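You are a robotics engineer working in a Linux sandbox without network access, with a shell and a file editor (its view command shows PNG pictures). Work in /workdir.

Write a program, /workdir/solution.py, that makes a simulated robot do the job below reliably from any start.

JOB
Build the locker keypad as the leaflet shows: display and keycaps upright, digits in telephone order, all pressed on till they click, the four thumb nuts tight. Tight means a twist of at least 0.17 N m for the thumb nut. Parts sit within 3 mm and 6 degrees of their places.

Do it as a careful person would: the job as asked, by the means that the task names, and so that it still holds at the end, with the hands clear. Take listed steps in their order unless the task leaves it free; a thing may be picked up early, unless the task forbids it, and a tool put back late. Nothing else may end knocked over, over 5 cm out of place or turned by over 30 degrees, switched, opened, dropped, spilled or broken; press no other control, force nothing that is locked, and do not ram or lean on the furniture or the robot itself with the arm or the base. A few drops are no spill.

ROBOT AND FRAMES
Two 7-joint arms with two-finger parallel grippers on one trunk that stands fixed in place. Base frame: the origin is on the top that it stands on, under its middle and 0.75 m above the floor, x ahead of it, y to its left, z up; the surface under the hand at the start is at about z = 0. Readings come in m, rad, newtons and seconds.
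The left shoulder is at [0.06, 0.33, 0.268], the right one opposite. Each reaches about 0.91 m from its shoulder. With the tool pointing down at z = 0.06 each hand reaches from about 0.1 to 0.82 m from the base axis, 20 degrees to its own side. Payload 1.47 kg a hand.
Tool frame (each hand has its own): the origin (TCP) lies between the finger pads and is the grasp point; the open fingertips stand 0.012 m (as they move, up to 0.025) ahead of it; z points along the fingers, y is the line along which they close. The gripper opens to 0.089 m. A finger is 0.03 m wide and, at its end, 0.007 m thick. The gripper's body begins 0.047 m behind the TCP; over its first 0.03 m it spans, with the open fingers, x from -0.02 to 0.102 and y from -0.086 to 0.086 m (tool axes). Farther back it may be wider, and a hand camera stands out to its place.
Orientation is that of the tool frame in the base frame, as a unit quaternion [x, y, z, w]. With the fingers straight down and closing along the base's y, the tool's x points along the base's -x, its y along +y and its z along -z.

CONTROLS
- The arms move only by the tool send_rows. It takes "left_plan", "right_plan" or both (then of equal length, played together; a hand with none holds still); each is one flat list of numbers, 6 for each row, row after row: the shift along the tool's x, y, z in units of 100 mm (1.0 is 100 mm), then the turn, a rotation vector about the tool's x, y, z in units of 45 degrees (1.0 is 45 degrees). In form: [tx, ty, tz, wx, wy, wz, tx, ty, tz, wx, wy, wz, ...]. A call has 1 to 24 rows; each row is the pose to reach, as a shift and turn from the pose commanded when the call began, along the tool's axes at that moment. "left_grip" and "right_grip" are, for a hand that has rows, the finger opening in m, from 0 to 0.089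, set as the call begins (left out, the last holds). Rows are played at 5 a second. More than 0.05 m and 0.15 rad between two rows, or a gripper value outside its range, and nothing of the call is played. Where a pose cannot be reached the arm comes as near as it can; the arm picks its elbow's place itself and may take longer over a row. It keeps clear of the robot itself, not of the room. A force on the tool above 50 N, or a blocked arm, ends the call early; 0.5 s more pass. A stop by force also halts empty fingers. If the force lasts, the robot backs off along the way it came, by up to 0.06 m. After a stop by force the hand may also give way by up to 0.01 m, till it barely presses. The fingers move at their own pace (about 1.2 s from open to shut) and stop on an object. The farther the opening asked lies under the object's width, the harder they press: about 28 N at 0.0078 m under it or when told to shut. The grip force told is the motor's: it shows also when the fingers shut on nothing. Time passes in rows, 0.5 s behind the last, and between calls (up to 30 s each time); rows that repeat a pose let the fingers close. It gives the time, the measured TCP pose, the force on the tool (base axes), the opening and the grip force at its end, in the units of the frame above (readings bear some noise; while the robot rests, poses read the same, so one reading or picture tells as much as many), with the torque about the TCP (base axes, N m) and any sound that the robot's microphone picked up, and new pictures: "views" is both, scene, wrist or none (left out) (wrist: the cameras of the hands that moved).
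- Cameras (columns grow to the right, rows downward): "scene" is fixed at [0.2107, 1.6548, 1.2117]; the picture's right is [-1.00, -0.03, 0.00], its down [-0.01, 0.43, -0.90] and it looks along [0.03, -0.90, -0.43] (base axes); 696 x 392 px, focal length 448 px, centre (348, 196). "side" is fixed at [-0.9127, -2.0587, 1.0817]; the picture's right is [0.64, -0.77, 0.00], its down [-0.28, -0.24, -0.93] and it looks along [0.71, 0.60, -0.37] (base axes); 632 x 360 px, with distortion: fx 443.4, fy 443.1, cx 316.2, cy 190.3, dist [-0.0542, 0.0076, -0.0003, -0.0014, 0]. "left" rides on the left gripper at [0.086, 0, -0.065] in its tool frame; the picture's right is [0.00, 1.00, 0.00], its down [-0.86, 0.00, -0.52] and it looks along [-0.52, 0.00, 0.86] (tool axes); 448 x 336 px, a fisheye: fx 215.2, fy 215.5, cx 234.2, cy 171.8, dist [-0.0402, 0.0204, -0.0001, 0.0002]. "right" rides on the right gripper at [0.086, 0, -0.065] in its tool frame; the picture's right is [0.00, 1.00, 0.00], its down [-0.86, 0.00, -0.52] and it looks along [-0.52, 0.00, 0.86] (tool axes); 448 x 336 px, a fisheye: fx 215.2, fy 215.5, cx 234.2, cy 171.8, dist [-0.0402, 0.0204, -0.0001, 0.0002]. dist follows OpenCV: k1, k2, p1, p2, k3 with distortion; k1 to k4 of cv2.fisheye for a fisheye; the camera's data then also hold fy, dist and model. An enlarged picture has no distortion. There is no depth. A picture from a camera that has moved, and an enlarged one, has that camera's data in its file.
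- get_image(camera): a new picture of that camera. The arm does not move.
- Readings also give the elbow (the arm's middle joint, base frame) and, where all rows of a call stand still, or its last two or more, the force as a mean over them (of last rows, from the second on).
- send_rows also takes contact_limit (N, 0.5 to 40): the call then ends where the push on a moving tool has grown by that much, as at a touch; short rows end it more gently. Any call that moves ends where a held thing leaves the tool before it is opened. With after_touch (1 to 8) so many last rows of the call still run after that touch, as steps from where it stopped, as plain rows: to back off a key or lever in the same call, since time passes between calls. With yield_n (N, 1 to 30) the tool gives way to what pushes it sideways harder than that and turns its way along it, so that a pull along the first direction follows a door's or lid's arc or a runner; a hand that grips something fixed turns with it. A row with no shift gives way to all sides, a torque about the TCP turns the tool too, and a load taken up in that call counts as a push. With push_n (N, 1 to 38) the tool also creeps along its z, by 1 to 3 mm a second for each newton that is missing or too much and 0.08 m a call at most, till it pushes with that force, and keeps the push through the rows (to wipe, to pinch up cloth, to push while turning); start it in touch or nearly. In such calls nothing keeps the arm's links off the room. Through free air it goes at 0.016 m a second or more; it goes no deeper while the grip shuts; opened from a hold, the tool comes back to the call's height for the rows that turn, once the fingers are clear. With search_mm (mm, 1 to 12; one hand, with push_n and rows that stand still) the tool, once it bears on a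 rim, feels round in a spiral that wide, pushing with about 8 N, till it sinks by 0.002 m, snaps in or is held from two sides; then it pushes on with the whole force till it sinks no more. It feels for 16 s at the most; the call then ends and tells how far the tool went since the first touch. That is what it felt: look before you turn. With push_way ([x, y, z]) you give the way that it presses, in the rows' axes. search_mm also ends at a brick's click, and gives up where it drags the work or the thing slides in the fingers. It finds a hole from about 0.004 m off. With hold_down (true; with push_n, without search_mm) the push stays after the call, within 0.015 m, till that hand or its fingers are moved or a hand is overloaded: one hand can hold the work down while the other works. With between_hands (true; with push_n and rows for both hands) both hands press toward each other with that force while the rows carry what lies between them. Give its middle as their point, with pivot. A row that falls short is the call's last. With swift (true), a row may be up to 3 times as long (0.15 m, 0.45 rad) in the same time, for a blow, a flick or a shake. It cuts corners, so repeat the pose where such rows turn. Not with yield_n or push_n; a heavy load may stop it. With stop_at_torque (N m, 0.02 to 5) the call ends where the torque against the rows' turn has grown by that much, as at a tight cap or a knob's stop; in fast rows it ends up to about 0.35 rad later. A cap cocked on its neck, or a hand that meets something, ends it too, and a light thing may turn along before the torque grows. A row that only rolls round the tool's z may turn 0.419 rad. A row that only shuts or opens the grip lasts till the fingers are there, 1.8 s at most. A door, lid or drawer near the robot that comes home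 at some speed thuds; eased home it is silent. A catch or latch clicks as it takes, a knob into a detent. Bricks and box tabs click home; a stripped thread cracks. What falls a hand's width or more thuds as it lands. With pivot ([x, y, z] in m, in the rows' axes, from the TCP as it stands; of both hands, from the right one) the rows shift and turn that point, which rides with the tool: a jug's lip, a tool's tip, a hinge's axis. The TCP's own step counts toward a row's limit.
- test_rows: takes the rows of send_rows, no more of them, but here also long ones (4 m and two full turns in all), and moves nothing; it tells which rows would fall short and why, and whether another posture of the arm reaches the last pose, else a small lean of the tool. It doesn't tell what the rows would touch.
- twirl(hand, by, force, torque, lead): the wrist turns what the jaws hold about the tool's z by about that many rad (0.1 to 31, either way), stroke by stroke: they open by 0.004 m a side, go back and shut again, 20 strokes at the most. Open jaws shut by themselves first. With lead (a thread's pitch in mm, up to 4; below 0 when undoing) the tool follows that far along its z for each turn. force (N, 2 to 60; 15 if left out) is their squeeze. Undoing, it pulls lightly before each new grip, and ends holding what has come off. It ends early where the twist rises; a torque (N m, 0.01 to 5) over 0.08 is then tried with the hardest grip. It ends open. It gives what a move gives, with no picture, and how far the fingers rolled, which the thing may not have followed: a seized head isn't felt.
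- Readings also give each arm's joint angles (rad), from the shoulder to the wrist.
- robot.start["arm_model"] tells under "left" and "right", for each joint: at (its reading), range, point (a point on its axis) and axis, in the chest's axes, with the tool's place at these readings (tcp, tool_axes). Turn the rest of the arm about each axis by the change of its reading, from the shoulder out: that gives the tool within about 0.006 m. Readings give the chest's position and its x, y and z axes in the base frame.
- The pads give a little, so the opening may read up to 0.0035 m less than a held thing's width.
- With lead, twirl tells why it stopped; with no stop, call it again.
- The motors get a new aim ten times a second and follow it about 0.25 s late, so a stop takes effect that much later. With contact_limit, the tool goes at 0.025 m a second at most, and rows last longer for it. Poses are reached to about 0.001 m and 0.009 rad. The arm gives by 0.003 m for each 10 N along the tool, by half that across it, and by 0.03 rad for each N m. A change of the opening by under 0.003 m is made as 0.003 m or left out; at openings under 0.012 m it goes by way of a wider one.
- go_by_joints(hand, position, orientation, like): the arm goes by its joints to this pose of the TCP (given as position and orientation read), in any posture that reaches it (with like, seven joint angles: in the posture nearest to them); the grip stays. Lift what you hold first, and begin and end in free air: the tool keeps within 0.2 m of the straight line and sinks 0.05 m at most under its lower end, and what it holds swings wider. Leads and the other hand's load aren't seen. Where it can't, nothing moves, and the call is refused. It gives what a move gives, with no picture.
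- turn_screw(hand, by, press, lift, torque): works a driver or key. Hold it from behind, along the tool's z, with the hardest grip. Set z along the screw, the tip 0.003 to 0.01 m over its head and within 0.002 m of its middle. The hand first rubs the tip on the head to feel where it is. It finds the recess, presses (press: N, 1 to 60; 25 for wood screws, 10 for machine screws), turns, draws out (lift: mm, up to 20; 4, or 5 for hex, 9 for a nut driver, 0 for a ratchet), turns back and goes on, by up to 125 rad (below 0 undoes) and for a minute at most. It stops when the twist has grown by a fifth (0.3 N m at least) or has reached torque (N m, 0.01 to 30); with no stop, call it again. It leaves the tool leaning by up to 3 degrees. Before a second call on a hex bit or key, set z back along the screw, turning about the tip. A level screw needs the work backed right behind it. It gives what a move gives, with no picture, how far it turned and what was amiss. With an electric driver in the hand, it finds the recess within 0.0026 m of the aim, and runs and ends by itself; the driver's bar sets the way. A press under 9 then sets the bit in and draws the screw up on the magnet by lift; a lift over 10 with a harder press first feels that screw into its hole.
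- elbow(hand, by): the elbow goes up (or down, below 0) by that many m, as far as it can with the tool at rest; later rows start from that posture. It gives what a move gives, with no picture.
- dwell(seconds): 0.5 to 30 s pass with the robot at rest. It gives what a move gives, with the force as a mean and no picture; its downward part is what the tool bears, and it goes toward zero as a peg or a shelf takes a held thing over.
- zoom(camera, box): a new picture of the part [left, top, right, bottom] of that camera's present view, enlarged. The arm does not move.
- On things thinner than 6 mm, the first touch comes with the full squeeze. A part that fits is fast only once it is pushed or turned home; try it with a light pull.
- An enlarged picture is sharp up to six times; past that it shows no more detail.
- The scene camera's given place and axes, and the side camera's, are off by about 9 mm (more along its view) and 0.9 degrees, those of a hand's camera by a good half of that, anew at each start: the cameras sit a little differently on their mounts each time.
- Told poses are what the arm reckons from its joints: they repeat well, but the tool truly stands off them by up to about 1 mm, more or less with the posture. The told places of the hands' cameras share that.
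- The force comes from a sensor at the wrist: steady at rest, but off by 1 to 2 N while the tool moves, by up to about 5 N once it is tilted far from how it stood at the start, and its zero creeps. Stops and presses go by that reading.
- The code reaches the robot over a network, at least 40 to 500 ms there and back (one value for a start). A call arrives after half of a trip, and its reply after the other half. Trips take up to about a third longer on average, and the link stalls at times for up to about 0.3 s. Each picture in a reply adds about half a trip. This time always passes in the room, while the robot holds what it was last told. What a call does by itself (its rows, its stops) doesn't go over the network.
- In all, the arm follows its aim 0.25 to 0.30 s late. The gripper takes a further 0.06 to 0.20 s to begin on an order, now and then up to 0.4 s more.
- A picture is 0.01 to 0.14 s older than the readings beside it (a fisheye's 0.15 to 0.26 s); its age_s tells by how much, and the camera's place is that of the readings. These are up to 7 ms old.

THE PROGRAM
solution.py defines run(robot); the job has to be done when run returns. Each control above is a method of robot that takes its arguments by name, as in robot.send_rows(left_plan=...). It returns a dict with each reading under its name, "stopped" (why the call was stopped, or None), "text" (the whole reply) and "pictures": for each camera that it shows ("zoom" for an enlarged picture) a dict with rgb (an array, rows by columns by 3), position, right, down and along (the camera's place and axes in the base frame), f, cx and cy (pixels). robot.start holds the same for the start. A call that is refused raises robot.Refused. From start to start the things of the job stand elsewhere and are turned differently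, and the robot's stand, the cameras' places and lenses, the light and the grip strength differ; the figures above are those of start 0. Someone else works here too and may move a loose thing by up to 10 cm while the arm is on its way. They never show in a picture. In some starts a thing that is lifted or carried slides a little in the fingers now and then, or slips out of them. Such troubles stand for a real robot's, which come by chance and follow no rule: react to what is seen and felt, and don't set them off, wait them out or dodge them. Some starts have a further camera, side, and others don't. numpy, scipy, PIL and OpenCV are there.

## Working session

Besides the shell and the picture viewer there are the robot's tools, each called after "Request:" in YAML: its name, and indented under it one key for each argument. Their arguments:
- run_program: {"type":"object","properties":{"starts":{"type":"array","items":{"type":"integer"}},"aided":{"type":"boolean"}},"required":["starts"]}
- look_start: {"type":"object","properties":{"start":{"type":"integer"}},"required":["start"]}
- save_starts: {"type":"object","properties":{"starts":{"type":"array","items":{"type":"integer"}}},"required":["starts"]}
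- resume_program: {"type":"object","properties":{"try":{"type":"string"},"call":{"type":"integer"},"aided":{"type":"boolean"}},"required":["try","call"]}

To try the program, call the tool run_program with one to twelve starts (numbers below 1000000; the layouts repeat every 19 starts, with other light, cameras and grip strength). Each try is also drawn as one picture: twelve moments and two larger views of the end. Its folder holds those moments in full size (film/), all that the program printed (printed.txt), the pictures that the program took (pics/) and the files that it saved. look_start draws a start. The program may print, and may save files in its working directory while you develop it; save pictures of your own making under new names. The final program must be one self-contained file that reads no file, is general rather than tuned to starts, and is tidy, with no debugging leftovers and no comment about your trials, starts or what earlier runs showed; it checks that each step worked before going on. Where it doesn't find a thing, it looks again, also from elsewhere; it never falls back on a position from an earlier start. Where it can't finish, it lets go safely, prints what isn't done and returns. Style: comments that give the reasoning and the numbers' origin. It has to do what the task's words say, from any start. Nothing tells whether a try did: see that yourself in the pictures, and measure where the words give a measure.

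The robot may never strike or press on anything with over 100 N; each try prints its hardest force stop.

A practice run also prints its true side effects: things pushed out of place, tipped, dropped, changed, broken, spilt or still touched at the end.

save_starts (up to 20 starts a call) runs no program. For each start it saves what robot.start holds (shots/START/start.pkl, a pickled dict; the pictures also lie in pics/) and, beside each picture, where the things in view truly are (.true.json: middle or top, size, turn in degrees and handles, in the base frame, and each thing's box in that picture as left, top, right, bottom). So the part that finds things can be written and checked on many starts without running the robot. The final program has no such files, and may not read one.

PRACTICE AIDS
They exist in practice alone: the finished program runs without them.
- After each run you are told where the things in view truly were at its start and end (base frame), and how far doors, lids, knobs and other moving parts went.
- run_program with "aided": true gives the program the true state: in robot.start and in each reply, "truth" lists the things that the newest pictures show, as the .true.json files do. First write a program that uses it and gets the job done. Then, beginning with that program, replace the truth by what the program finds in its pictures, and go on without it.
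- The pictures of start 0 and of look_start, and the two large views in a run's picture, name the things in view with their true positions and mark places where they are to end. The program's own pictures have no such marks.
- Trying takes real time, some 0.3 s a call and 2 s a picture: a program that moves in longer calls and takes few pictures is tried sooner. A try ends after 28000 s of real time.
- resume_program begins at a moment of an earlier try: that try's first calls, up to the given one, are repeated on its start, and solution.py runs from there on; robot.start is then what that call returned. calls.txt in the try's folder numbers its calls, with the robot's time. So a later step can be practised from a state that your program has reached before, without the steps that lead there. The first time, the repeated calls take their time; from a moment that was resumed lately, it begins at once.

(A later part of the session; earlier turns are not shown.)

```bash
cd /workdir; cat mk.sh; wc -l src/*; cat src/a_base.py src/b_parts.py
```

```text
#!/bin/bash
cd /workdir; cat src/[a-w]_*.py src/x_*.py ${1:-exp.py} > solution.py; python3 -c "import ast;ast.parse(open('solution.py').read())"
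  147 src/a_base.py
  177 src/b_parts.py
  190 src/c_vision.py
  120 src/c_wprints.py
  179 src/d_arm.py
  159 src/d_map.py
  253 src/e_bench.py
  228 src/f_handling.py
  196 src/g_job.py
   16 src/x_data.py
   64 src/x_dbg.py
 1729 total
import collections
import functools
import itertools

import cv2
import numpy as np
from scipy import ndimage
from scipy.optimize import least_squares
from scipy.spatial.transform import Rotation

MM = 1e-3
DEG = np.pi / 180
X, Y, Z = np.eye(3)


class Trouble(Exception):
    """A step has failed in a way that calls for a new look and a new attempt."""


class NoWay(Trouble):
    """An arm has no free way to its aim, and has not moved."""


# ---------------------------------------------------------------- geometry

def unit(v):
    return v / np.maximum(np.linalg.norm(v, axis=-1, keepdims=True), 1e-12)


def turn(rotvec):
    return Rotation.from_rotvec(np.asarray(rotvec, float)).as_matrix()


def rotvec(matrix):
    return Rotation.from_matrix(matrix).as_rotvec()


def wrap(angle):
    return (angle + np.pi) % (2 * np.pi) - np.pi


def swing(a, b):
    """The shortest turn that takes the unit vector a to b, as a rotation vector."""
    axis = np.cross(a, b)
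    return unit(axis) * np.arctan2(np.linalg.norm(axis), a @ b)


class Pose:
    """A place p and an orientation R; a @ b chains two poses."""

    def __init__(self, p=(0, 0, 0), R=np.eye(3)):
        self.p, self.R = np.array(p, float), np.array(R, float)

    def __matmul__(self, other):
        return Pose(self.apply(other.p), self.R @ other.R)

    def apply(self, points):
        return np.asarray(points, float) @ self.R.T + self.p

    def inverse(self):
        return Pose(-self.R.T @ self.p, self.R.T)

    def shifted(self, by):
        return Pose(self.p + by, self.R)

    @property
    def yaw(self):
        return np.arctan2(self.R[1, 0] - self.R[0, 1], self.R[0, 0] + self.R[1, 1])

    @property
    def tilt(self):
        return np.arccos(np.clip(self.R[2, 2], -1, 1))


def flat(x, y, z, yaw=0.0):
    return Pose((x, y, z), turn(yaw * Z))


def gap(a, b):
    """Distance and angle between two poses."""
    return np.linalg.norm(a.p - b.p), np.linalg.norm(rotvec(a.R.T @ b.R))


FINGERS_DOWN = np.diag([-1.0, 1.0, -1.0])


def down(yaw, lean=0.0):
    """Tool orientation with the fingers down. At yaw 0 the camera is on the -x side;
    a positive lean turns about the closing line and lowers the camera."""
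    return turn(yaw * Z) @ turn(-lean * Y) @ FINGERS_DOWN


def lean_and_yaw(R):
    """Splits a tool orientation into a turn off the vertical and a yaw as in down()."""
    lean = swing(-Z, R[:, 2])
    return lean, Pose(R=turn(-lean) @ R @ FINGERS_DOWN).yaw


class Box:
    """A solid block, given by two opposite corners in the frame of a pose."""

    def __init__(self, low, high, pose=Pose()):
        self.low, self.high, self.pose = np.minimum(low, high), np.maximum(low, high), pose

    def moved(self, pose):
        return Box(self.low, self.high, pose @ self.pose)

    def corners(self):
        return self.pose.apply(list(itertools.product(*zip(self.low, self.high))))

    def bounds(self):
        return self.corners.min(0), self.corners.max(0)

    def distance(self, points):
        """How far the points are from the block; negative inside."""
        q = (points - self.pose.p) @ self.pose.R
        d = np.maximum(self.low - q, q - self.high)
        return np.linalg.norm(np.maximum(d, 0), axis=-1) + np.minimum(d.max(-1), 0)

    def hides(self, points, eye, shrink):
        """Which points the block covers as seen from the eye (slab test)."""
        q = (points - self.pose.p) @ self.pose.R
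        d = (eye - points) @ self.pose.R
        d = np.where(abs(d) < 1e-9, 1e-9, d)
        a, b = (self.low + shrink - q) / d, (self.high - shrink - q) / d
        enter, leave = np.minimum(a, b).max(-1), np.maximum(a, b).min(-1)
        return (leave > np.maximum(enter, 0)) & (enter < 1)

    def skin(self, step):
        """Points on the block's surface, no more than step apart."""
        axes = [np.linspace(a, b, int(np.ceil((b - a) / step)) + 1) for a, b in zip(self.low, self.high)]
        q = np.stack(np.meshgrid(*axes), -1).reshape(-1, 3)
        return self.pose.apply(q[(np.isclose(q, self.low) | np.isclose(q, self.high)).any(1)])


def block(x, y, z):
    """A Box from three ranges in mm."""
    low, high = np.array([x, y, z], float).T * MM
    return Box(low, high)


def disc(radius, z):
    """Four blocks that together are nearly round (mm)."""
    return [block(radius * np.array([-0.92, 0.92]), radius * np.array([-0.39, 0.39]), z).moved(flat(0, 0, 0, k * np.pi / 4))
            for k in range(4)]


# ---------------------------------------------------------------- the parts
# Sizes are in mm, as measured on the parts with the hand cameras. Each part's x points to
# the top of the keypad, its y to the left and its z out of its face.

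def line(a, b, count, margin=0.15):
    """Points along an edge, each with the edge's direction."""
    a, b = np.array(a, float) * MM, np.array(b, float) * MM
    along = np.linspace(margin, 1 - margin, count)[:, None]
    return np.c_[a + along * (b - a), np.tile(unit(b - a), (count, 1))]


def outline(corners, z, step, margin=0.15):
    ends = zip(corners, corners[1:] + corners[:1])
    return np.vstack([line((*a, z), (*b, z), max(2, round(np.hypot(*np.subtract(a, b)) / step)), margin)
                      for a, b in ends])


def rectangle(x, y, z, half_x, half_y, step, margin=0.15):
    return outline([(x + half_x, y - half_y), (x + half_x, y + half_y),
                    (x - half_x, y + half_y), (x - half_x, y - half_y)], z, step, margin)


def circle(x, y, z, radius, count):
    a = np.arange(count) * 2 * np.pi / count
    return np.c_[np.c_[x + radius * np.cos(a), y + radius * np.sin(a), np.full(count, z)] * MM,
                 -np.sin(a), np.cos(a), np.zeros(count)]


class Shape:
    """What the camera should see of a part: sharp edges, thin bright lines, and the blocks
    that hide them and that the hand has to keep clear of."""

    def __init__(self, name, edges, solids, lines=()):
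        self.name, self.solids = name, solids
        self.points = np.vstack([*edges, *lines])
        self.thin = np.arange(len(self.points)) >= sum(map(len, edges))

    def placed(self, pose):
        return [solid.moved(pose) for solid in self.solids]

    def depth(self, R):
        """How far the part reaches down below its origin when turned like this."""
        return -min((solid.corners @ R[2]).min() for solid in self.solids)

    def seen_from(self, eye):
        """Edge points and directions in the part's frame, and which are thin lines."""
        shown = ~hidden(self.points[:, :3], eye, self.solids)
        return self.points[shown], self.thin[shown]

    def edges_from(self, eyes):
        """Edge points, their directions and their weights for each of many eyes."""
        edges = self.seen_from(eyes[0])[0].astype(np.float32)
        return edges[:, :3], edges[:, 3:], 1.0


class SmallShape(Shape):
    """A convex part, whose edges each lie between two faces. An edge is an outline where one
    face is turned to the eye and the other away; between two seen faces it is only a crease.
    Each row of edges: point, direction, the faces' normals, rounding, weight as a crease."""

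    def __init__(self, name, edges, solids):
        self.name, self.solids, self.table = name, solids, np.vstack(edges)
        self.points, self.first, self.second, self.rounding, self.crease = np.split(self.table, [6, 9, 12, 13], 1)

    def facing(self, eyes):
        a, b = (eyes @ normal.T - (self.points[:, :3] * normal).sum(1) for normal in (self.first, self.second))
        return a, b, (a * b < 0) + (np.minimum(a, b) > 0) * self.crease[:, 0]

    def seen_from(self, eye):
        a, b, weights = self.facing(eye)
        # On a rounded edge the outline runs where the line of sight grazes it.
        normal = unit(np.where((a * b < 0)[:, None], abs(b)[:, None] * self.first + abs(a)[:, None] * self.second,
                               self.first + self.second))
        edges = np.c_[self.points[:, :3] + self.rounding * (normal - self.first - self.second), self.points[:, 3:]]
        return edges[weights > 0.5], np.zeros((weights > 0.5).sum(), bool)

    def edges_from(self, eyes):
        points = self.points[:, :3] - 0.35 * self.rounding * (self.first + self.second)
        weights = self.facing(eyes)[2]
        used = np.argsort(-weights)[:, :(weights > 0).sum(1).max()]
        return np.float32(points)[used], np.float32(self.points)[used, 3:], np.float32(np.take_along_axis(weights, used, 1))


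def between(edges, first, second, rounding=0.0, crease=1.0):
    return np.hstack([edges, *(np.broadcast_to(v, (len(edges), 3)) for v in (first, second)),
                      np.tile([rounding * MM, crease], (len(edges), 1))])


def rounded_box(half, rounding, step, crease):
    edges = []
    for k, a, b in itertools.product(range(3), (1, -1), (1, -1)):
        along, first, second = np.roll(np.eye(3), -k, 0) * [[1], [a], [b]]
        middle = (first + second) * half
        edges.append(between(line(middle - along * half, middle + along * half, round(2 * half[k] / step)),
                             first, second, rounding, crease))
    return edges


def rim(z, radius, count, face, slope=0.0):
    """A round edge between a flat face and a wall that leans toward it by a slope."""
    edges = circle(0, 0, z, radius, count)
    return between(edges, face, unit(unit(edges[:, :3] * [1, 1, 0]) + slope * face))


def hidden(points, eye, solids, shrink=0.4 * MM):
    covered = np.zeros(points.shape[:-1], bool)
    for solid in solids:
        covered |= solid.hides(points, eye, shrink)
    return covered


KEY_ORDER = "123456789C0K"  # K is the green OK key
KEY_PLACES = [(40 - 44 * row, 44 - 44 * column) for row in range(4) for column in range(3)]
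STUD_PLACES = [(137, 66), (137, -66), (-137, 66), (-137, -66)]

# The housing's origin is the middle of its underside.
HOUSING = Shape(
    "housing",
    [rectangle(0, 0, 26, 149.7, 84.7, 8, 0.03), rectangle(0, 0, 26, 124, 72, 8, 0.03),
     outline([(22.5, -7.1), (22.5, 7.1), (45, 7.1), (45, 20.3), (67.8, 0), (45, -20.3), (45, -7.1)], 6.3, 2.5),
     *[rectangle(x, 0, 11.7, 4.8, 59.6, 12) for x in (-90, 0, 90)]],
    [block((-150, 150), (72 * s, 85 * s), (0, 26)) for s in (1, -1)]
    + [block((124 * s, 150 * s), (-85, 85), (0, 26)) for s in (1, -1)]
    + [block((-150, 150), (-85, 85), (0, 6)), block((150, 166), (-9, 9), (4, 22))]
    + [block((x - 3, x + 3), (y - 3, y + 3), (26, 41)) for x, y in STUD_PLACES])

# The board's origin is the middle of its upper face.
BOARD = Shape(
    "circuit board",
    [rectangle(0, 0, 0, 120, 68, 7, 0.03), rectangle(102, 0, 7, 3.9, 20, 5),
     *[rectangle(x, y, 23.7, 2.9, 2.9, 3, 0.33) for x, y in KEY_PLACES],
     *[rectangle(x, y, 10, 7.75, 7.75, 7, 0.3) for x, y in KEY_PLACES]],
    [block((-120, 120), (-68, 68), (-2, 0)), block((98, 106), (-20, 20), (0, 7))]
    + [block((x - 8, x + 8), (y - 8, y + 8), (0, 10)) for x, y in KEY_PLACES]
    + [block((x - 3, x + 3), (y - 3, y + 3), (10, 24)) for x, y in KEY_PLACES],
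    [rectangle(94.1, 0, 0, 21.1, 45.9, 8), *[rectangle(x, y, 0, 10.4, 10.4, 7, 0.25) for x, y in KEY_PLACES]])

# The plate's origin is the middle of its upper face; a flange stands on each long side.
PLATE = Shape(
    "front plate",
    [rectangle(0, 0, 0, 149.8, 84.7, 8, 0.03), rectangle(94, 0, 0, 22.7, 47.6, 6),
     *[rectangle(x, y, 0, 9.1, 9.1, 6, 0.25) for x, y in KEY_PLACES],
     *[circle(x, y, 0, 3.3, 8) for x, y in STUD_PLACES]],
    [block((-150, 150), (-85, 85), (-2.5, 0))] + [block((-85, 85), (82.5 * s, 85 * s), (0, 27.5)) for s in (1, -1)])

# The origins of cap and display are their middles. A cap has a square socket underneath.
CAP = SmallShape("keycap", rounded_box(np.array([14, 14, 8]), 1.5, 3.5, 0.4), [block((-14, 14), (-14, 14), (-8, 8))])
DISPLAY = SmallShape(
    "display", [*rounded_box(np.array([20, 45, 9]), 1.0, 7, 0.1), between(rectangle(0, 0, 9, 14.7, 39.85, 5, 0.1), Z, Z)],
    [block((-20, 20), (-45, 45), (-9, 9))])

# A nut's origin is the middle of its knurled disc, which stands on a boss.
NUT = SmallShape(
    "thumb nut",
    [rim(5, 12.2, 24, Z), rim(-5, 12.2, 24, -Z), rim(-10, 6.5, 12, -Z, 1.2),
     between(circle(0, 0, 5, 2.5, 10), Z, Z), between(circle(0, 0, -10, 2.5, 10), -Z, -Z),
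     *[between(line(turn(a * Z) @ (12.3, 0, -5), turn(a * Z) @ (12.3, 0, 5), 3, 0.25),
               turn((a - 0.2) * Z) @ X, turn((a + 0.2) * Z) @ X, crease=0) for a in np.arange(16) * np.pi / 8]],
    disc(12.4, (-5, 5)) + [block((-5, 5), (-5, 5), (-10, 0))])

# The mat's origin is the middle of its near upper edge.
MAT = Shape(
    "mat",
    [line((0, -450, z), (0, 450, z), 60, 0.02) for z in (0, -12)]
    + [line((0, y, z), (400, y, z), 25, 0.03) for y in (-450, 450) for z in (0, -12)],
    [block((0, 535), (-450, 450), (-12, 0))])

# What is fixed, in the mat's frame: the table, the battens under the plate, the leaflet (leaning
# back by 31 degrees), the parcel locker, the window sill and the wall.
FLOORS = [*MAT.solids, block((-250, 545), (-605, 605), (-50, -12))]
BATTENS = [block((43, 56), (157, 311), (0, 8)), block((281, 294), (157, 311), (0, 8))]
ROOM = [block((0, 150), (-213, 213), (0, 330)).moved(Pose((0.329, 0, 0), turn(31.2 * DEG * Y))),
        block((85, 600), (-1500, -635), (-700, 1000)), block((450, 600), (-400, 800), (330, 450)),
        block((545, 700), (-1500, 1500), (-700, 1500))]
MAT_TOP = 0.012
```

```bash
cd /workdir; cat src/c_vision.py src/c_wprints.py
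```

```text
# ---------------------------------------------------------------- pictures

# How far a pose may be off its guess (m and rad, along and about x, y, z).
ON_A_SURFACE = np.array([5 * MM, 5 * MM, 0.5 * MM, 0.002, 0.002, 0.05])
ANYHOW = np.array([5 * MM, 5 * MM, 5 * MM, 0.1, 0.1, 0.1])


class View:
    """An enlarged (distortion-free) picture from a hand's camera."""

    def __init__(self, picture, arm):
        self.image = picture["rgb"].astype(np.float32)
        self.f = picture["f"]
        self.centre = np.array([picture["cx"], picture["cy"]]) - 0.5  # told from the pixels' corner
        axes = np.c_[picture["right"], picture["down"], picture["along"]]
        self.told = Pose(picture["position"], Rotation.from_matrix(axes).as_matrix())
        self.arm = arm
        self.fingers = [solid.moved(arm.pose) for solid in gripper(arm.opening, camera=False)]

    @property
    def camera(self):
        return self.told @ self.arm.mount

    def project(self, points):
        camera = self.camera
        q = (points - camera.p) @ camera.R
        return self.centre + self.f * q[..., :2] / np.maximum(q[..., 2:], 1e-3)

    def inside(self, pixels, margin=3):
        return (pixels.min(-1) > margin) & (pixels.max(-1) < len(self.image) - 1 - margin)

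    def sample(self, pixels, image=None):
        pixels = pixels.astype(np.float32)
        return cv2.remap(self.image if image is None else image, pixels[..., 0], pixels[..., 1],
                         cv2.INTER_CUBIC, borderMode=cv2.BORDER_REPLICATE)

    def tints(self):
        """Per pixel its warmth (red over blue), greenness and brightness, all as logarithms,
        so that exposure and colour cast only add a constant."""
        r, g, b = cv2.split(np.log(cv2.GaussianBlur(self.image, (0, 0), 1.0) + 6))
        return cv2.merge([r - b, g - (r + b) / 2, (r + g + b) / 3])

    def nearest_edges(self):
        """For eight directions of an edge, every pixel's way (columns, rows) to the nearest such edge.
        The brightness has to change by some 5 % a pixel; shadows and grain stay below that."""
        tints = cv2.GaussianBlur(self.tints, (0, 0), 0.8) * np.float32([1.5, 1.5, 1])
        dx, dy = (cv2.Sobel(tints, cv2.CV_32F, *order) / 8 for order in ((1, 0), (0, 1)))
        xx, yy, xy = (dx * dx).sum(2), (dy * dy).sum(2), (dx * dy).sum(2)
        normal = 0.5 * np.arctan2(2 * xy, xx - yy)
        strength = 1000 * np.sqrt(xx + yy)
        edges = cv2.Canny(*[(strength * f(normal)).astype(np.int16) for f in (np.cos, np.sin)], 30, 55, L2gradient=True)
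        pixels, ways = np.indices(edges.shape, np.int16)[::-1].transpose(1, 2, 0), []
        for k in range(8):
            layer = (edges > 0) & (abs(np.cos(normal - k * np.pi / 8)) < np.sin(19 * DEG))
            layer[0, 0] = True
            labels = cv2.distanceTransformWithLabels(np.uint8(~layer), cv2.DIST_L2, 5, labelType=cv2.DIST_LABEL_PIXEL)[1]
            ways.append((pixels[layer][labels - 1] - pixels).clip(-127, 127).astype(np.int8))
        return np.array(ways)


def search(shape, guesses, views, slacks, freedom, axes=np.eye(3)):
    """Draws many guesses at once onto the nearest like edges in the views, within each of the
    shrinking slacks (m) in turn, and drops the worst on the way. freedom (m, rad, along and about
    the axes) limits the steps. Gives the best pose and the share of its edges that were met."""
    places, turns = np.array([g.p for g in guesses]), np.array([g.R for g in guesses])
    stiffness = np.kron(np.eye(2), axes.T) / np.array(freedom)[:, None]
    for slack in np.repeat(slacks, 2):
        matrix, pull, met, expected = stiffness.T @ stiffness, 0, 0, 4
        for view in views:
            camera = view.camera
            points, directions, weights = shape.edges_from(np.einsum("nji,nj->ni", turns, camera.p - places))
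            onto = np.float32(turns.transpose(0, 2, 1) @ camera.R)
            arms, d = points @ onto, directions @ onto
            q = arms + np.float32((places - camera.p) @ camera.R)[:, None]
            depth = np.maximum(q[..., 2:], 0.01)
            at = q[..., :2] / depth
            along = unit(d[..., :2] - at * d[..., 2:])
            layer = np.round(np.arctan2(along[..., 1], along[..., 0]) * 8 / np.pi).astype(int) % 8
            pixels = np.round(view.f * at + view.centre).astype(int)
            weights = weights * view.inside(pixels)
            pixels = pixels.clip(0, len(view.image) - 1)
            way = view.nearest_edges[layer, pixels[..., 1], pixels[..., 0]] * depth / view.f
            normal = along[..., ::-1] * np.float32([-1, 1])
            slope = np.dstack([normal, -(normal * at).sum(2)])
            rows = np.dstack([slope, np.cross(arms, slope)]) @ np.float32(np.kron(np.eye(2), camera.R.T))
            hit = weights / (1 + (way ** 2).sum(2) / (slack + depth[..., 0] / view.f) ** 2) ** 2
            weighted = (rows * hit[..., None]).transpose(0, 2, 1) / slack ** 2
            matrix, pull = matrix + weighted @ rows, pull + weighted @ (way * normal).sum(2, keepdims=True)
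            met, expected = met + hit.sum(1), expected + weights.sum(1)
        step = np.linalg.solve(matrix, pull)[..., 0]
        best = np.argsort(-met / expected)[:max(8, int(0.6 * len(places)))]
        places, turns = (places + step[:, :3])[best], (turn(step[:, 3:]) @ turns)[best]
    return Pose(places[0], turns[0]), (met / expected).max()


def find_edges(view, points, directions, thin, reach):
    """Looks across each expected edge for the real one, up to reach pixels away.
    Gives the found pixels, the edges' normals and their contrast (0 where none was found)."""
    at = view.project(points)
    along = unit(view.project(points + 0.1 * MM * directions) - at)
    normal = np.c_[-along[:, 1], along[:, 0]]
    steps = np.arange(-reach - 2, reach + 2.01, 0.25)
    across = at[:, None] + steps[:, None] * normal[:, None]
    profile = sum(view.sample(across + side * along[:, None]) for side in (-1.2, 0, 1.2)) / 3
    # Grey levels per pixel: the colour's slope for an edge, the brightness's bend for a line.
    response = 4 * np.linalg.norm(ndimage.gaussian_filter1d(profile, 3, axis=1, order=1), axis=2)
    response[thin] = -32 * ndimage.gaussian_filter1d(profile[thin].mean(2), 3, axis=1, order=2)
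    before, here, after = response[:, :-2], response[:, 1:-1], response[:, 2:]
    peaks = (here >= before) & (here > after) & (abs(steps[1:-1]) <= reach) & (here > 2)
    merit = peaks * np.sqrt(abs(here)) * np.exp(-(steps[1:-1] / reach) ** 2)
    best = np.arange(len(at)), merit.argmax(1)
    a, b, c = before[best], here[best], after[best]
    offset = steps[1:-1][best[1]] + np.clip(0.125 * (a - c) / np.minimum(a - 2 * b + c, -1e-6), -0.25, 0.25)
    return at + offset[:, None] * normal, normal, np.where(merit[best] > 0, b, 0)


def visible_edges(shape, pose, view, blockers):
    """The shape's edge points that this view shows, in the base frame."""
    edges, thin = shape.seen_from(pose.inverse().apply(view.camera.p))
    points, directions = pose.apply(edges[:, :3]), edges[:, 3:] @ pose.R.T
    shown = view.inside(view.project(points)) & ~hidden(points, view.camera.p, [*blockers, *view.fingers])
    # Next to a pad the light fades, and the shade's border would be taken for the edge.
    shown &= np.min([finger.distance(points) for finger in view.fingers], 0) > 3 * MM
    return points[shown], directions[shown], thin[shown]


def fit(shape, pose, views, reaches, freedom, axes=np.eye(3), blockers=(), prior=None, calibrate=None):
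    """Moves a pose till the shape's edges lie on those in the views (Gauss-Newton, with
    the edges sought anew within each of the shrinking reaches, in pixels).

    freedom tells how far (m, rad, along and about the axes) the pose may be off the prior.
    The told places of several views disagree by some 0.3 mm, so each gets a shift of its own.
    With an arm to calibrate, its camera's mount is corrected too.
    Gives the pose and the share of the visible edge points that were found on their place.
    """
    prior, shifts, share = prior or pose, np.zeros((len(views), 3)), 0.0
    spreads = [*freedom, *np.repeat([8 * MM, 0.6 * DEG] if calibrate else [1e-7] * 2, 3), *[0.3 * MM] * shifts.size]
    stiffness = np.kron(np.eye(4 + len(views)), axes.T) / np.array(spreads)[:, None]
    for reach in reaches:
        matches, expected = [], 0
        for k, view in enumerate(views):
            seen = pose.shifted(shifts[k])
            points, directions, thin = visible_edges(shape, seen, view, blockers)
            expected += len(points)
            if len(points):
                pixels, normals, contrast = find_edges(view, points, directions, thin, reach)
                ok = contrast > 0
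                matches.append((k, seen.inverse().apply(points[ok]), pixels[ok], normals[ok], contrast[ok]))
        if sum(len(match[1]) for match in matches) < 8:
            return pose, 0.0
        for _ in range(4):
            mount = calibrate.mount if calibrate else Pose()
            rows = [stiffness]
            errors = [stiffness @ np.r_[pose.p - prior.p, rotvec(pose.R @ prior.R.T), mount.p, rotvec(mount.R), shifts.ravel()]]
            on_place = 0
            for k, local, pixels, normals, contrast in matches:
                view, points = views[k], pose.apply(local) + shifts[k]
                camera = view.camera
                q = (points - camera.p) @ camera.R
                error = ((view.project(points) - pixels) * normals).sum(1)
                own = np.c_[normals, -(normals * q[:, :2]).sum(1) / q[:, 2]] * view.f / q[:, 2:]
                slope = own @ camera.R.T
                # Cauchy weights; faint edges count less, and neighbours share their errors.
                weight = 0.5 * np.sqrt(np.minimum(contrast / 10, 4) / (1 + (error / (0.3 * reach)) ** 2))
                rows.append(np.c_[slope, np.cross(points - pose.p, slope), -own, -np.cross(q, own),
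                                  np.kron(np.eye(len(views))[k], slope)] * weight[:, None])
                errors.append(error * weight)
                on_place += (abs(error) < 0.6 + 0.25 * MM * view.f / q[:, 2]).sum()
            step = np.linalg.lstsq(np.vstack(rows), -np.concatenate(errors), rcond=None)[0].reshape(-1, 3)
            pose, shifts = Pose(pose.p + step[0], turn(step[1]) @ pose.R), shifts + step[4:]
            if calibrate:
                calibrate.mount = mount @ Pose(step[2], turn(step[3]))
        share = on_place / max(expected, 20)
    return pose, share


def scattered(pose, spread, count, axes=np.eye(3)):
    """The pose and guesses round it, spread (m, rad) along and about the axes."""
    steps = np.random.default_rng(0).normal(size=(count, 2, 3)) * np.reshape(spread, (2, 3)) @ axes.T
    return [pose] + [Pose(pose.p + shift, turn(twist) @ pose.R) for shift, twist in steps[1:]]


def locate(shape, pose, views, freedom, axes=np.eye(3), blockers=()):
    """Finds a shape that is expected about a pose; gives its pose and the share of its edges found."""
    near = search(shape, scattered(pose, 0.6 * freedom, 24, axes), views, (2.5 * MM, 1.2 * MM, 0.6 * MM), freedom, axes)[0]
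    return fit(shape, near, views, (4, 2.5, 1.5), freedom, axes, blockers, pose)


# ---------------------------------------------------------------- reading the prints
# The outlines of the keys' signs, traced from enlarged pictures: corners in tenths of a mm to the
# right and up from the face's middle. Every sign is underlined.

SIGNS = {
    "1": "22,102 -11,102 -54,74 -54,48 -12,73 -12,-44 -55,-44 -55,-70 61,-70 61,-44 22,-44",
    "2": "-35,96 -52,80 -61,55 -27,53 -17,74 6,77 19,67 21,48 12,32 -41,-16 -61,-44 -61,-70 58,-70 58,-42 -22,-42 "
         "-11,-27 38,15 53,39 55,64 46,85 25,100 -8,103",
    "3": "-21,102 -48,87 -62,56 -28,54 -21,70 -4,77 17,71 21,47 8,33 -20,30 -20,5 10,3 24,-9 23,-32 8,-44 -19,-41 "
         "-31,-19 -64,-22 -55,-47 -38,-63 -10,-70 27,-67 51,-50 60,-19 49,7 21,19 43,29 54,47 53,71 41,91 15,102",
    "4": "6,102 -67,-9 -67,-34 12,-34 11,-70 44,-70 44,-34 67,-34 67,-9 44,-9 44,102 | 12,69 11,-9 -39,-9",
    "5": "-52,103 -57,7 -26,7 -9,17 12,16 25,1 25,-25 11,-43 -16,-42 -30,-22 -63,-25 -52,-52 -26,-68 13,-70 44,-56 "
         "60,-28 60,6 47,31 24,44 -3,45 -24,35 -21,77 51,77 51,103",
    "6": "-19,101 -46,80 -59,42 -59,-11 -48,-46 -24,-67 12,-71 41,-58 56,-34 58,-1 48,25 25,40 -5,40 -29,24 -22,62 "
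         "-5,76 14,74 23,59 55,64 41,91 17,103 | 9,16 22,3 25,-19 20,-36 7,-45 -11,-43 -23,-26 -25,-1 -13,14",
    "7": "58,102 -60,102 -60,75 25,75 -12,16 -30,-29 -36,-70 0,-70 5,-31 20,13 58,77",
    "8": "-27,100 -50,84 -58,57 -50,33 -30,21 -51,9 -61,-13 -58,-40 -43,-60 -13,-70 28,-67 53,-49 61,-19 52,8 28,21 "
         "46,31 56,52 52,79 35,96 8,103 | -11,9 13,8 25,-6 24,-32 14,-45 -10,-47 -25,-35 -26,-5 | -10,79 9,78 20,69 "
         "21,46 11,33 -11,32 -23,45 -22,69",
    "9": "-19,102 -46,88 -59,63 -59,29 -46,2 -21,-9 7,-6 26,8 20,-26 6,-43 -16,-42 -27,-27 -58,-31 -47,-54 -29,-67 "
         "2,-71 29,-62 48,-39 58,0 56,54 41,87 16,102 | 5,76 18,64 24,41 17,21 -3,14 -20,22 -27,41 -24,63 -12,75",
    "C": "-13,102 -44,91 -66,71 -77,40 -78,2 -69,-31 -49,-55 -17,-69 27,-69 61,-54 82,-23 51,-12 37,-32 16,-43 "
         "-13,-41 -34,-24 -44,9 -39,49 -20,70 10,75 34,67 49,47 80,56 60,86 28,101",
    "0": "-2,103 -32,96 -51,73 -59,35 -57,-17 -44,-52 -19,-69 17,-69 43,-51 56,-14 57,41 47,78 28,97 | 5,76 18,66 "
         "24,35 22,-21 11,-42 -13,-43 -24,-20 -25,46 -16,73",
    "K": "8,58 8,-26 25,-26 26,4 36,12 67,-27 87,-26 48,22 85,57 64,58 26,19 26,58 | -50,60 -77,52 -90,32 -91,4 "
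         "-81,-17 -62,-27 -37,-28 -17,-18 -6,2 -6,31 -20,53 | -38,45 -25,32 -23,10 -29,-7 -44,-15 -65,-10 -73,9 "
         "-71,32 -59,45"}
UNDERLINE = [(-7, -8.9), (7.1, -8.9), (7.1, -10.66), (-7, -10.66)]
INK = {key: [np.array([corner.split(",") for corner in loop.split()], float) / 10 for loop in sign.split("|")] + [UNDERLINE]
       for key, sign in SIGNS.items()}
# The display shows a line of text above six dashes.
INK["display"] = [[(x - 4.05, -8.75), (x + 4.05, -8.75), (x + 4.05, -10.4), (x - 4.05, -10.4)] for x in np.arange(-27.4, 28, 10.8)]
PIXEL = 0.5  # mm of a face to a pixel of its picture


def detail(picture):
    """Leaves out what changes slowly over a face, as glare and shade do."""
    return picture - cv2.GaussianBlur(picture, (0, 0), 3 / PIXEL)


@functools.cache
def drawn(label):
    """A small picture of a print. The digits and dashes are dark on light, C and OK white on colour."""
    half = (36, 13) if label == "display" else (11, 12)
    fine = np.zeros((20 * half[1], 20 * half[0]), np.float32)
    cv2.fillPoly(fine, [np.int32(10 * (np.multiply(loop, [1, -1]) + half)) for loop in INK[label]], 1)
    if label == "display":
        fine[20:120, 45:-45] = 0.4  # the text blurs to a grey band
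    picture = cv2.resize(fine, None, fx=0.1 / PIXEL, fy=0.1 / PIXEL, interpolation=cv2.INTER_AREA)
    return detail(picture if label in ("C", "K") else -picture)


@functools.cache
def printed(shape, label):
    """The shape with the edges of its print, which are much sharper than its own rounded ones."""
    top = shape.solids[0].high[2] / MM
    # A chord meets the curve that it stands for at 0.21 of its length from either end.
    edges = [outline([(up, -right) for right, up in loop], top, 2.5, 0.21) for loop in INK[label]]
    return SmallShape(shape.name, [shape.table, between(np.vstack(edges), Z, Z)], shape.solids)


def likeness(shape, pose, view, labels):
    """How well each print correlates with the part's face in this view, give or take 1.5 mm."""
    rows, columns = np.add(drawn(labels[0]).shape, 6)
    x, y = np.meshgrid(*[(n / 2 - 0.5 - np.arange(n)) * PIXEL * MM for n in (rows, columns)], indexing="ij")
    pixels = view.project(pose.apply(np.dstack([x, y, np.full_like(x, shape.solids[0].high[2])])))
    face = view.sample(pixels, view.tints)[..., 2]
    face = detail(np.pad(face[3:-3, 3:-3], 3, "edge"))
    return np.array([cv2.matchTemplate(face, drawn(label), cv2.TM_CCOEFF_NORMED).max() for label in labels])


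def read_print(shape, pose, views):
    """Tries every way round that a cap's or the display's box can be. Gives the pose that has the
    print upright, the print's label and its correlation, which is low if no print is seen."""
    labels = KEY_ORDER if shape is CAP else ["display"]
    best = pose, None, 0.0
    for yaw, over in itertools.product(range(0, 360, 90 if shape is CAP else 180), (0, np.pi)):
        turned = pose @ Pose(R=turn(yaw * DEG * Z) @ turn(over * X))
        # A face counts the less the more it is seen edge on, and not at all within 15 degrees of that.
        weights = [max(unit(view.camera.p - pose.p) @ turned.R[:, 2] - 0.25, 0) for view in views]
        if any(weights):
            merit = np.average([likeness(shape, turned, view, labels) for view in views], 0, weights)
            if merit.max() > best[2]:
                best = turned, labels[merit.argmax()], merit.max()
    return best


def recognise(shape, pose, views):
    """The exact pose of a cap or the display and its label. Where no print is seen the label
    is None, and the large face that is best seen is taken for the underside."""
    upright, label, correlation = read_print(shape, pose, views)
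    log('   read', label, round(correlation, 2), ps(upright))
    if correlation > (0.5 if shape is CAP else 0.25):
        upright, share = locate(printed(shape, label), upright, views, ANYHOW * [0.4, 0.4, 0.4, 2, 2, 0.5])
        again = read_print(shape, upright, views)
        log('   again', again[1], round(again[2], 2), round(share, 2), ps(upright))
        # The right print correlates by 0.85 or more (the display's, only sketched, by 0.6).
        if share > 0.75 and again[1] == label and again[2] > (0.72 if shape is CAP else 0.3):
            return again[:2]
    facing = max((unit(view.camera.p - pose.p) @ pose.R[:, 2] for view in views), key=abs)
    return pose @ Pose(R=turn(np.pi * X * (facing > 0))), None


def way_up(pose, views):
    """A nut's exact pose. Its disc looks the same from both sides, but the mouth of its dark
    hole lies 5 mm farther out on the side of the boss, which a slanting view shows."""
    def merit(pose, share):
        for view in views:
            facing = unit(view.camera.p - pose.p) @ pose.R[:, 2]
            rings = np.array([circle(0, 0, 5 if facing > 0 else -10, radius, 16)[:, :3] for radius in (1.6, 3.6)])
            hole, face = view.sample(view.project(pose.apply(rings)), view.tints)[..., 2].mean(1)
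            share += abs(facing) * (face - hole) / len(views)
        return share

    both = [fit(NUT, pose @ Pose(R=turn(over * X)), views, (3, 2), ANYHOW * 0.3) for over in (0, np.pi)]
    log('   way up', [round(merit(*b), 2) for b in both], [round(b[1], 2) for b in both])
    return max(both, key=lambda found: merit(*found))[0]
```

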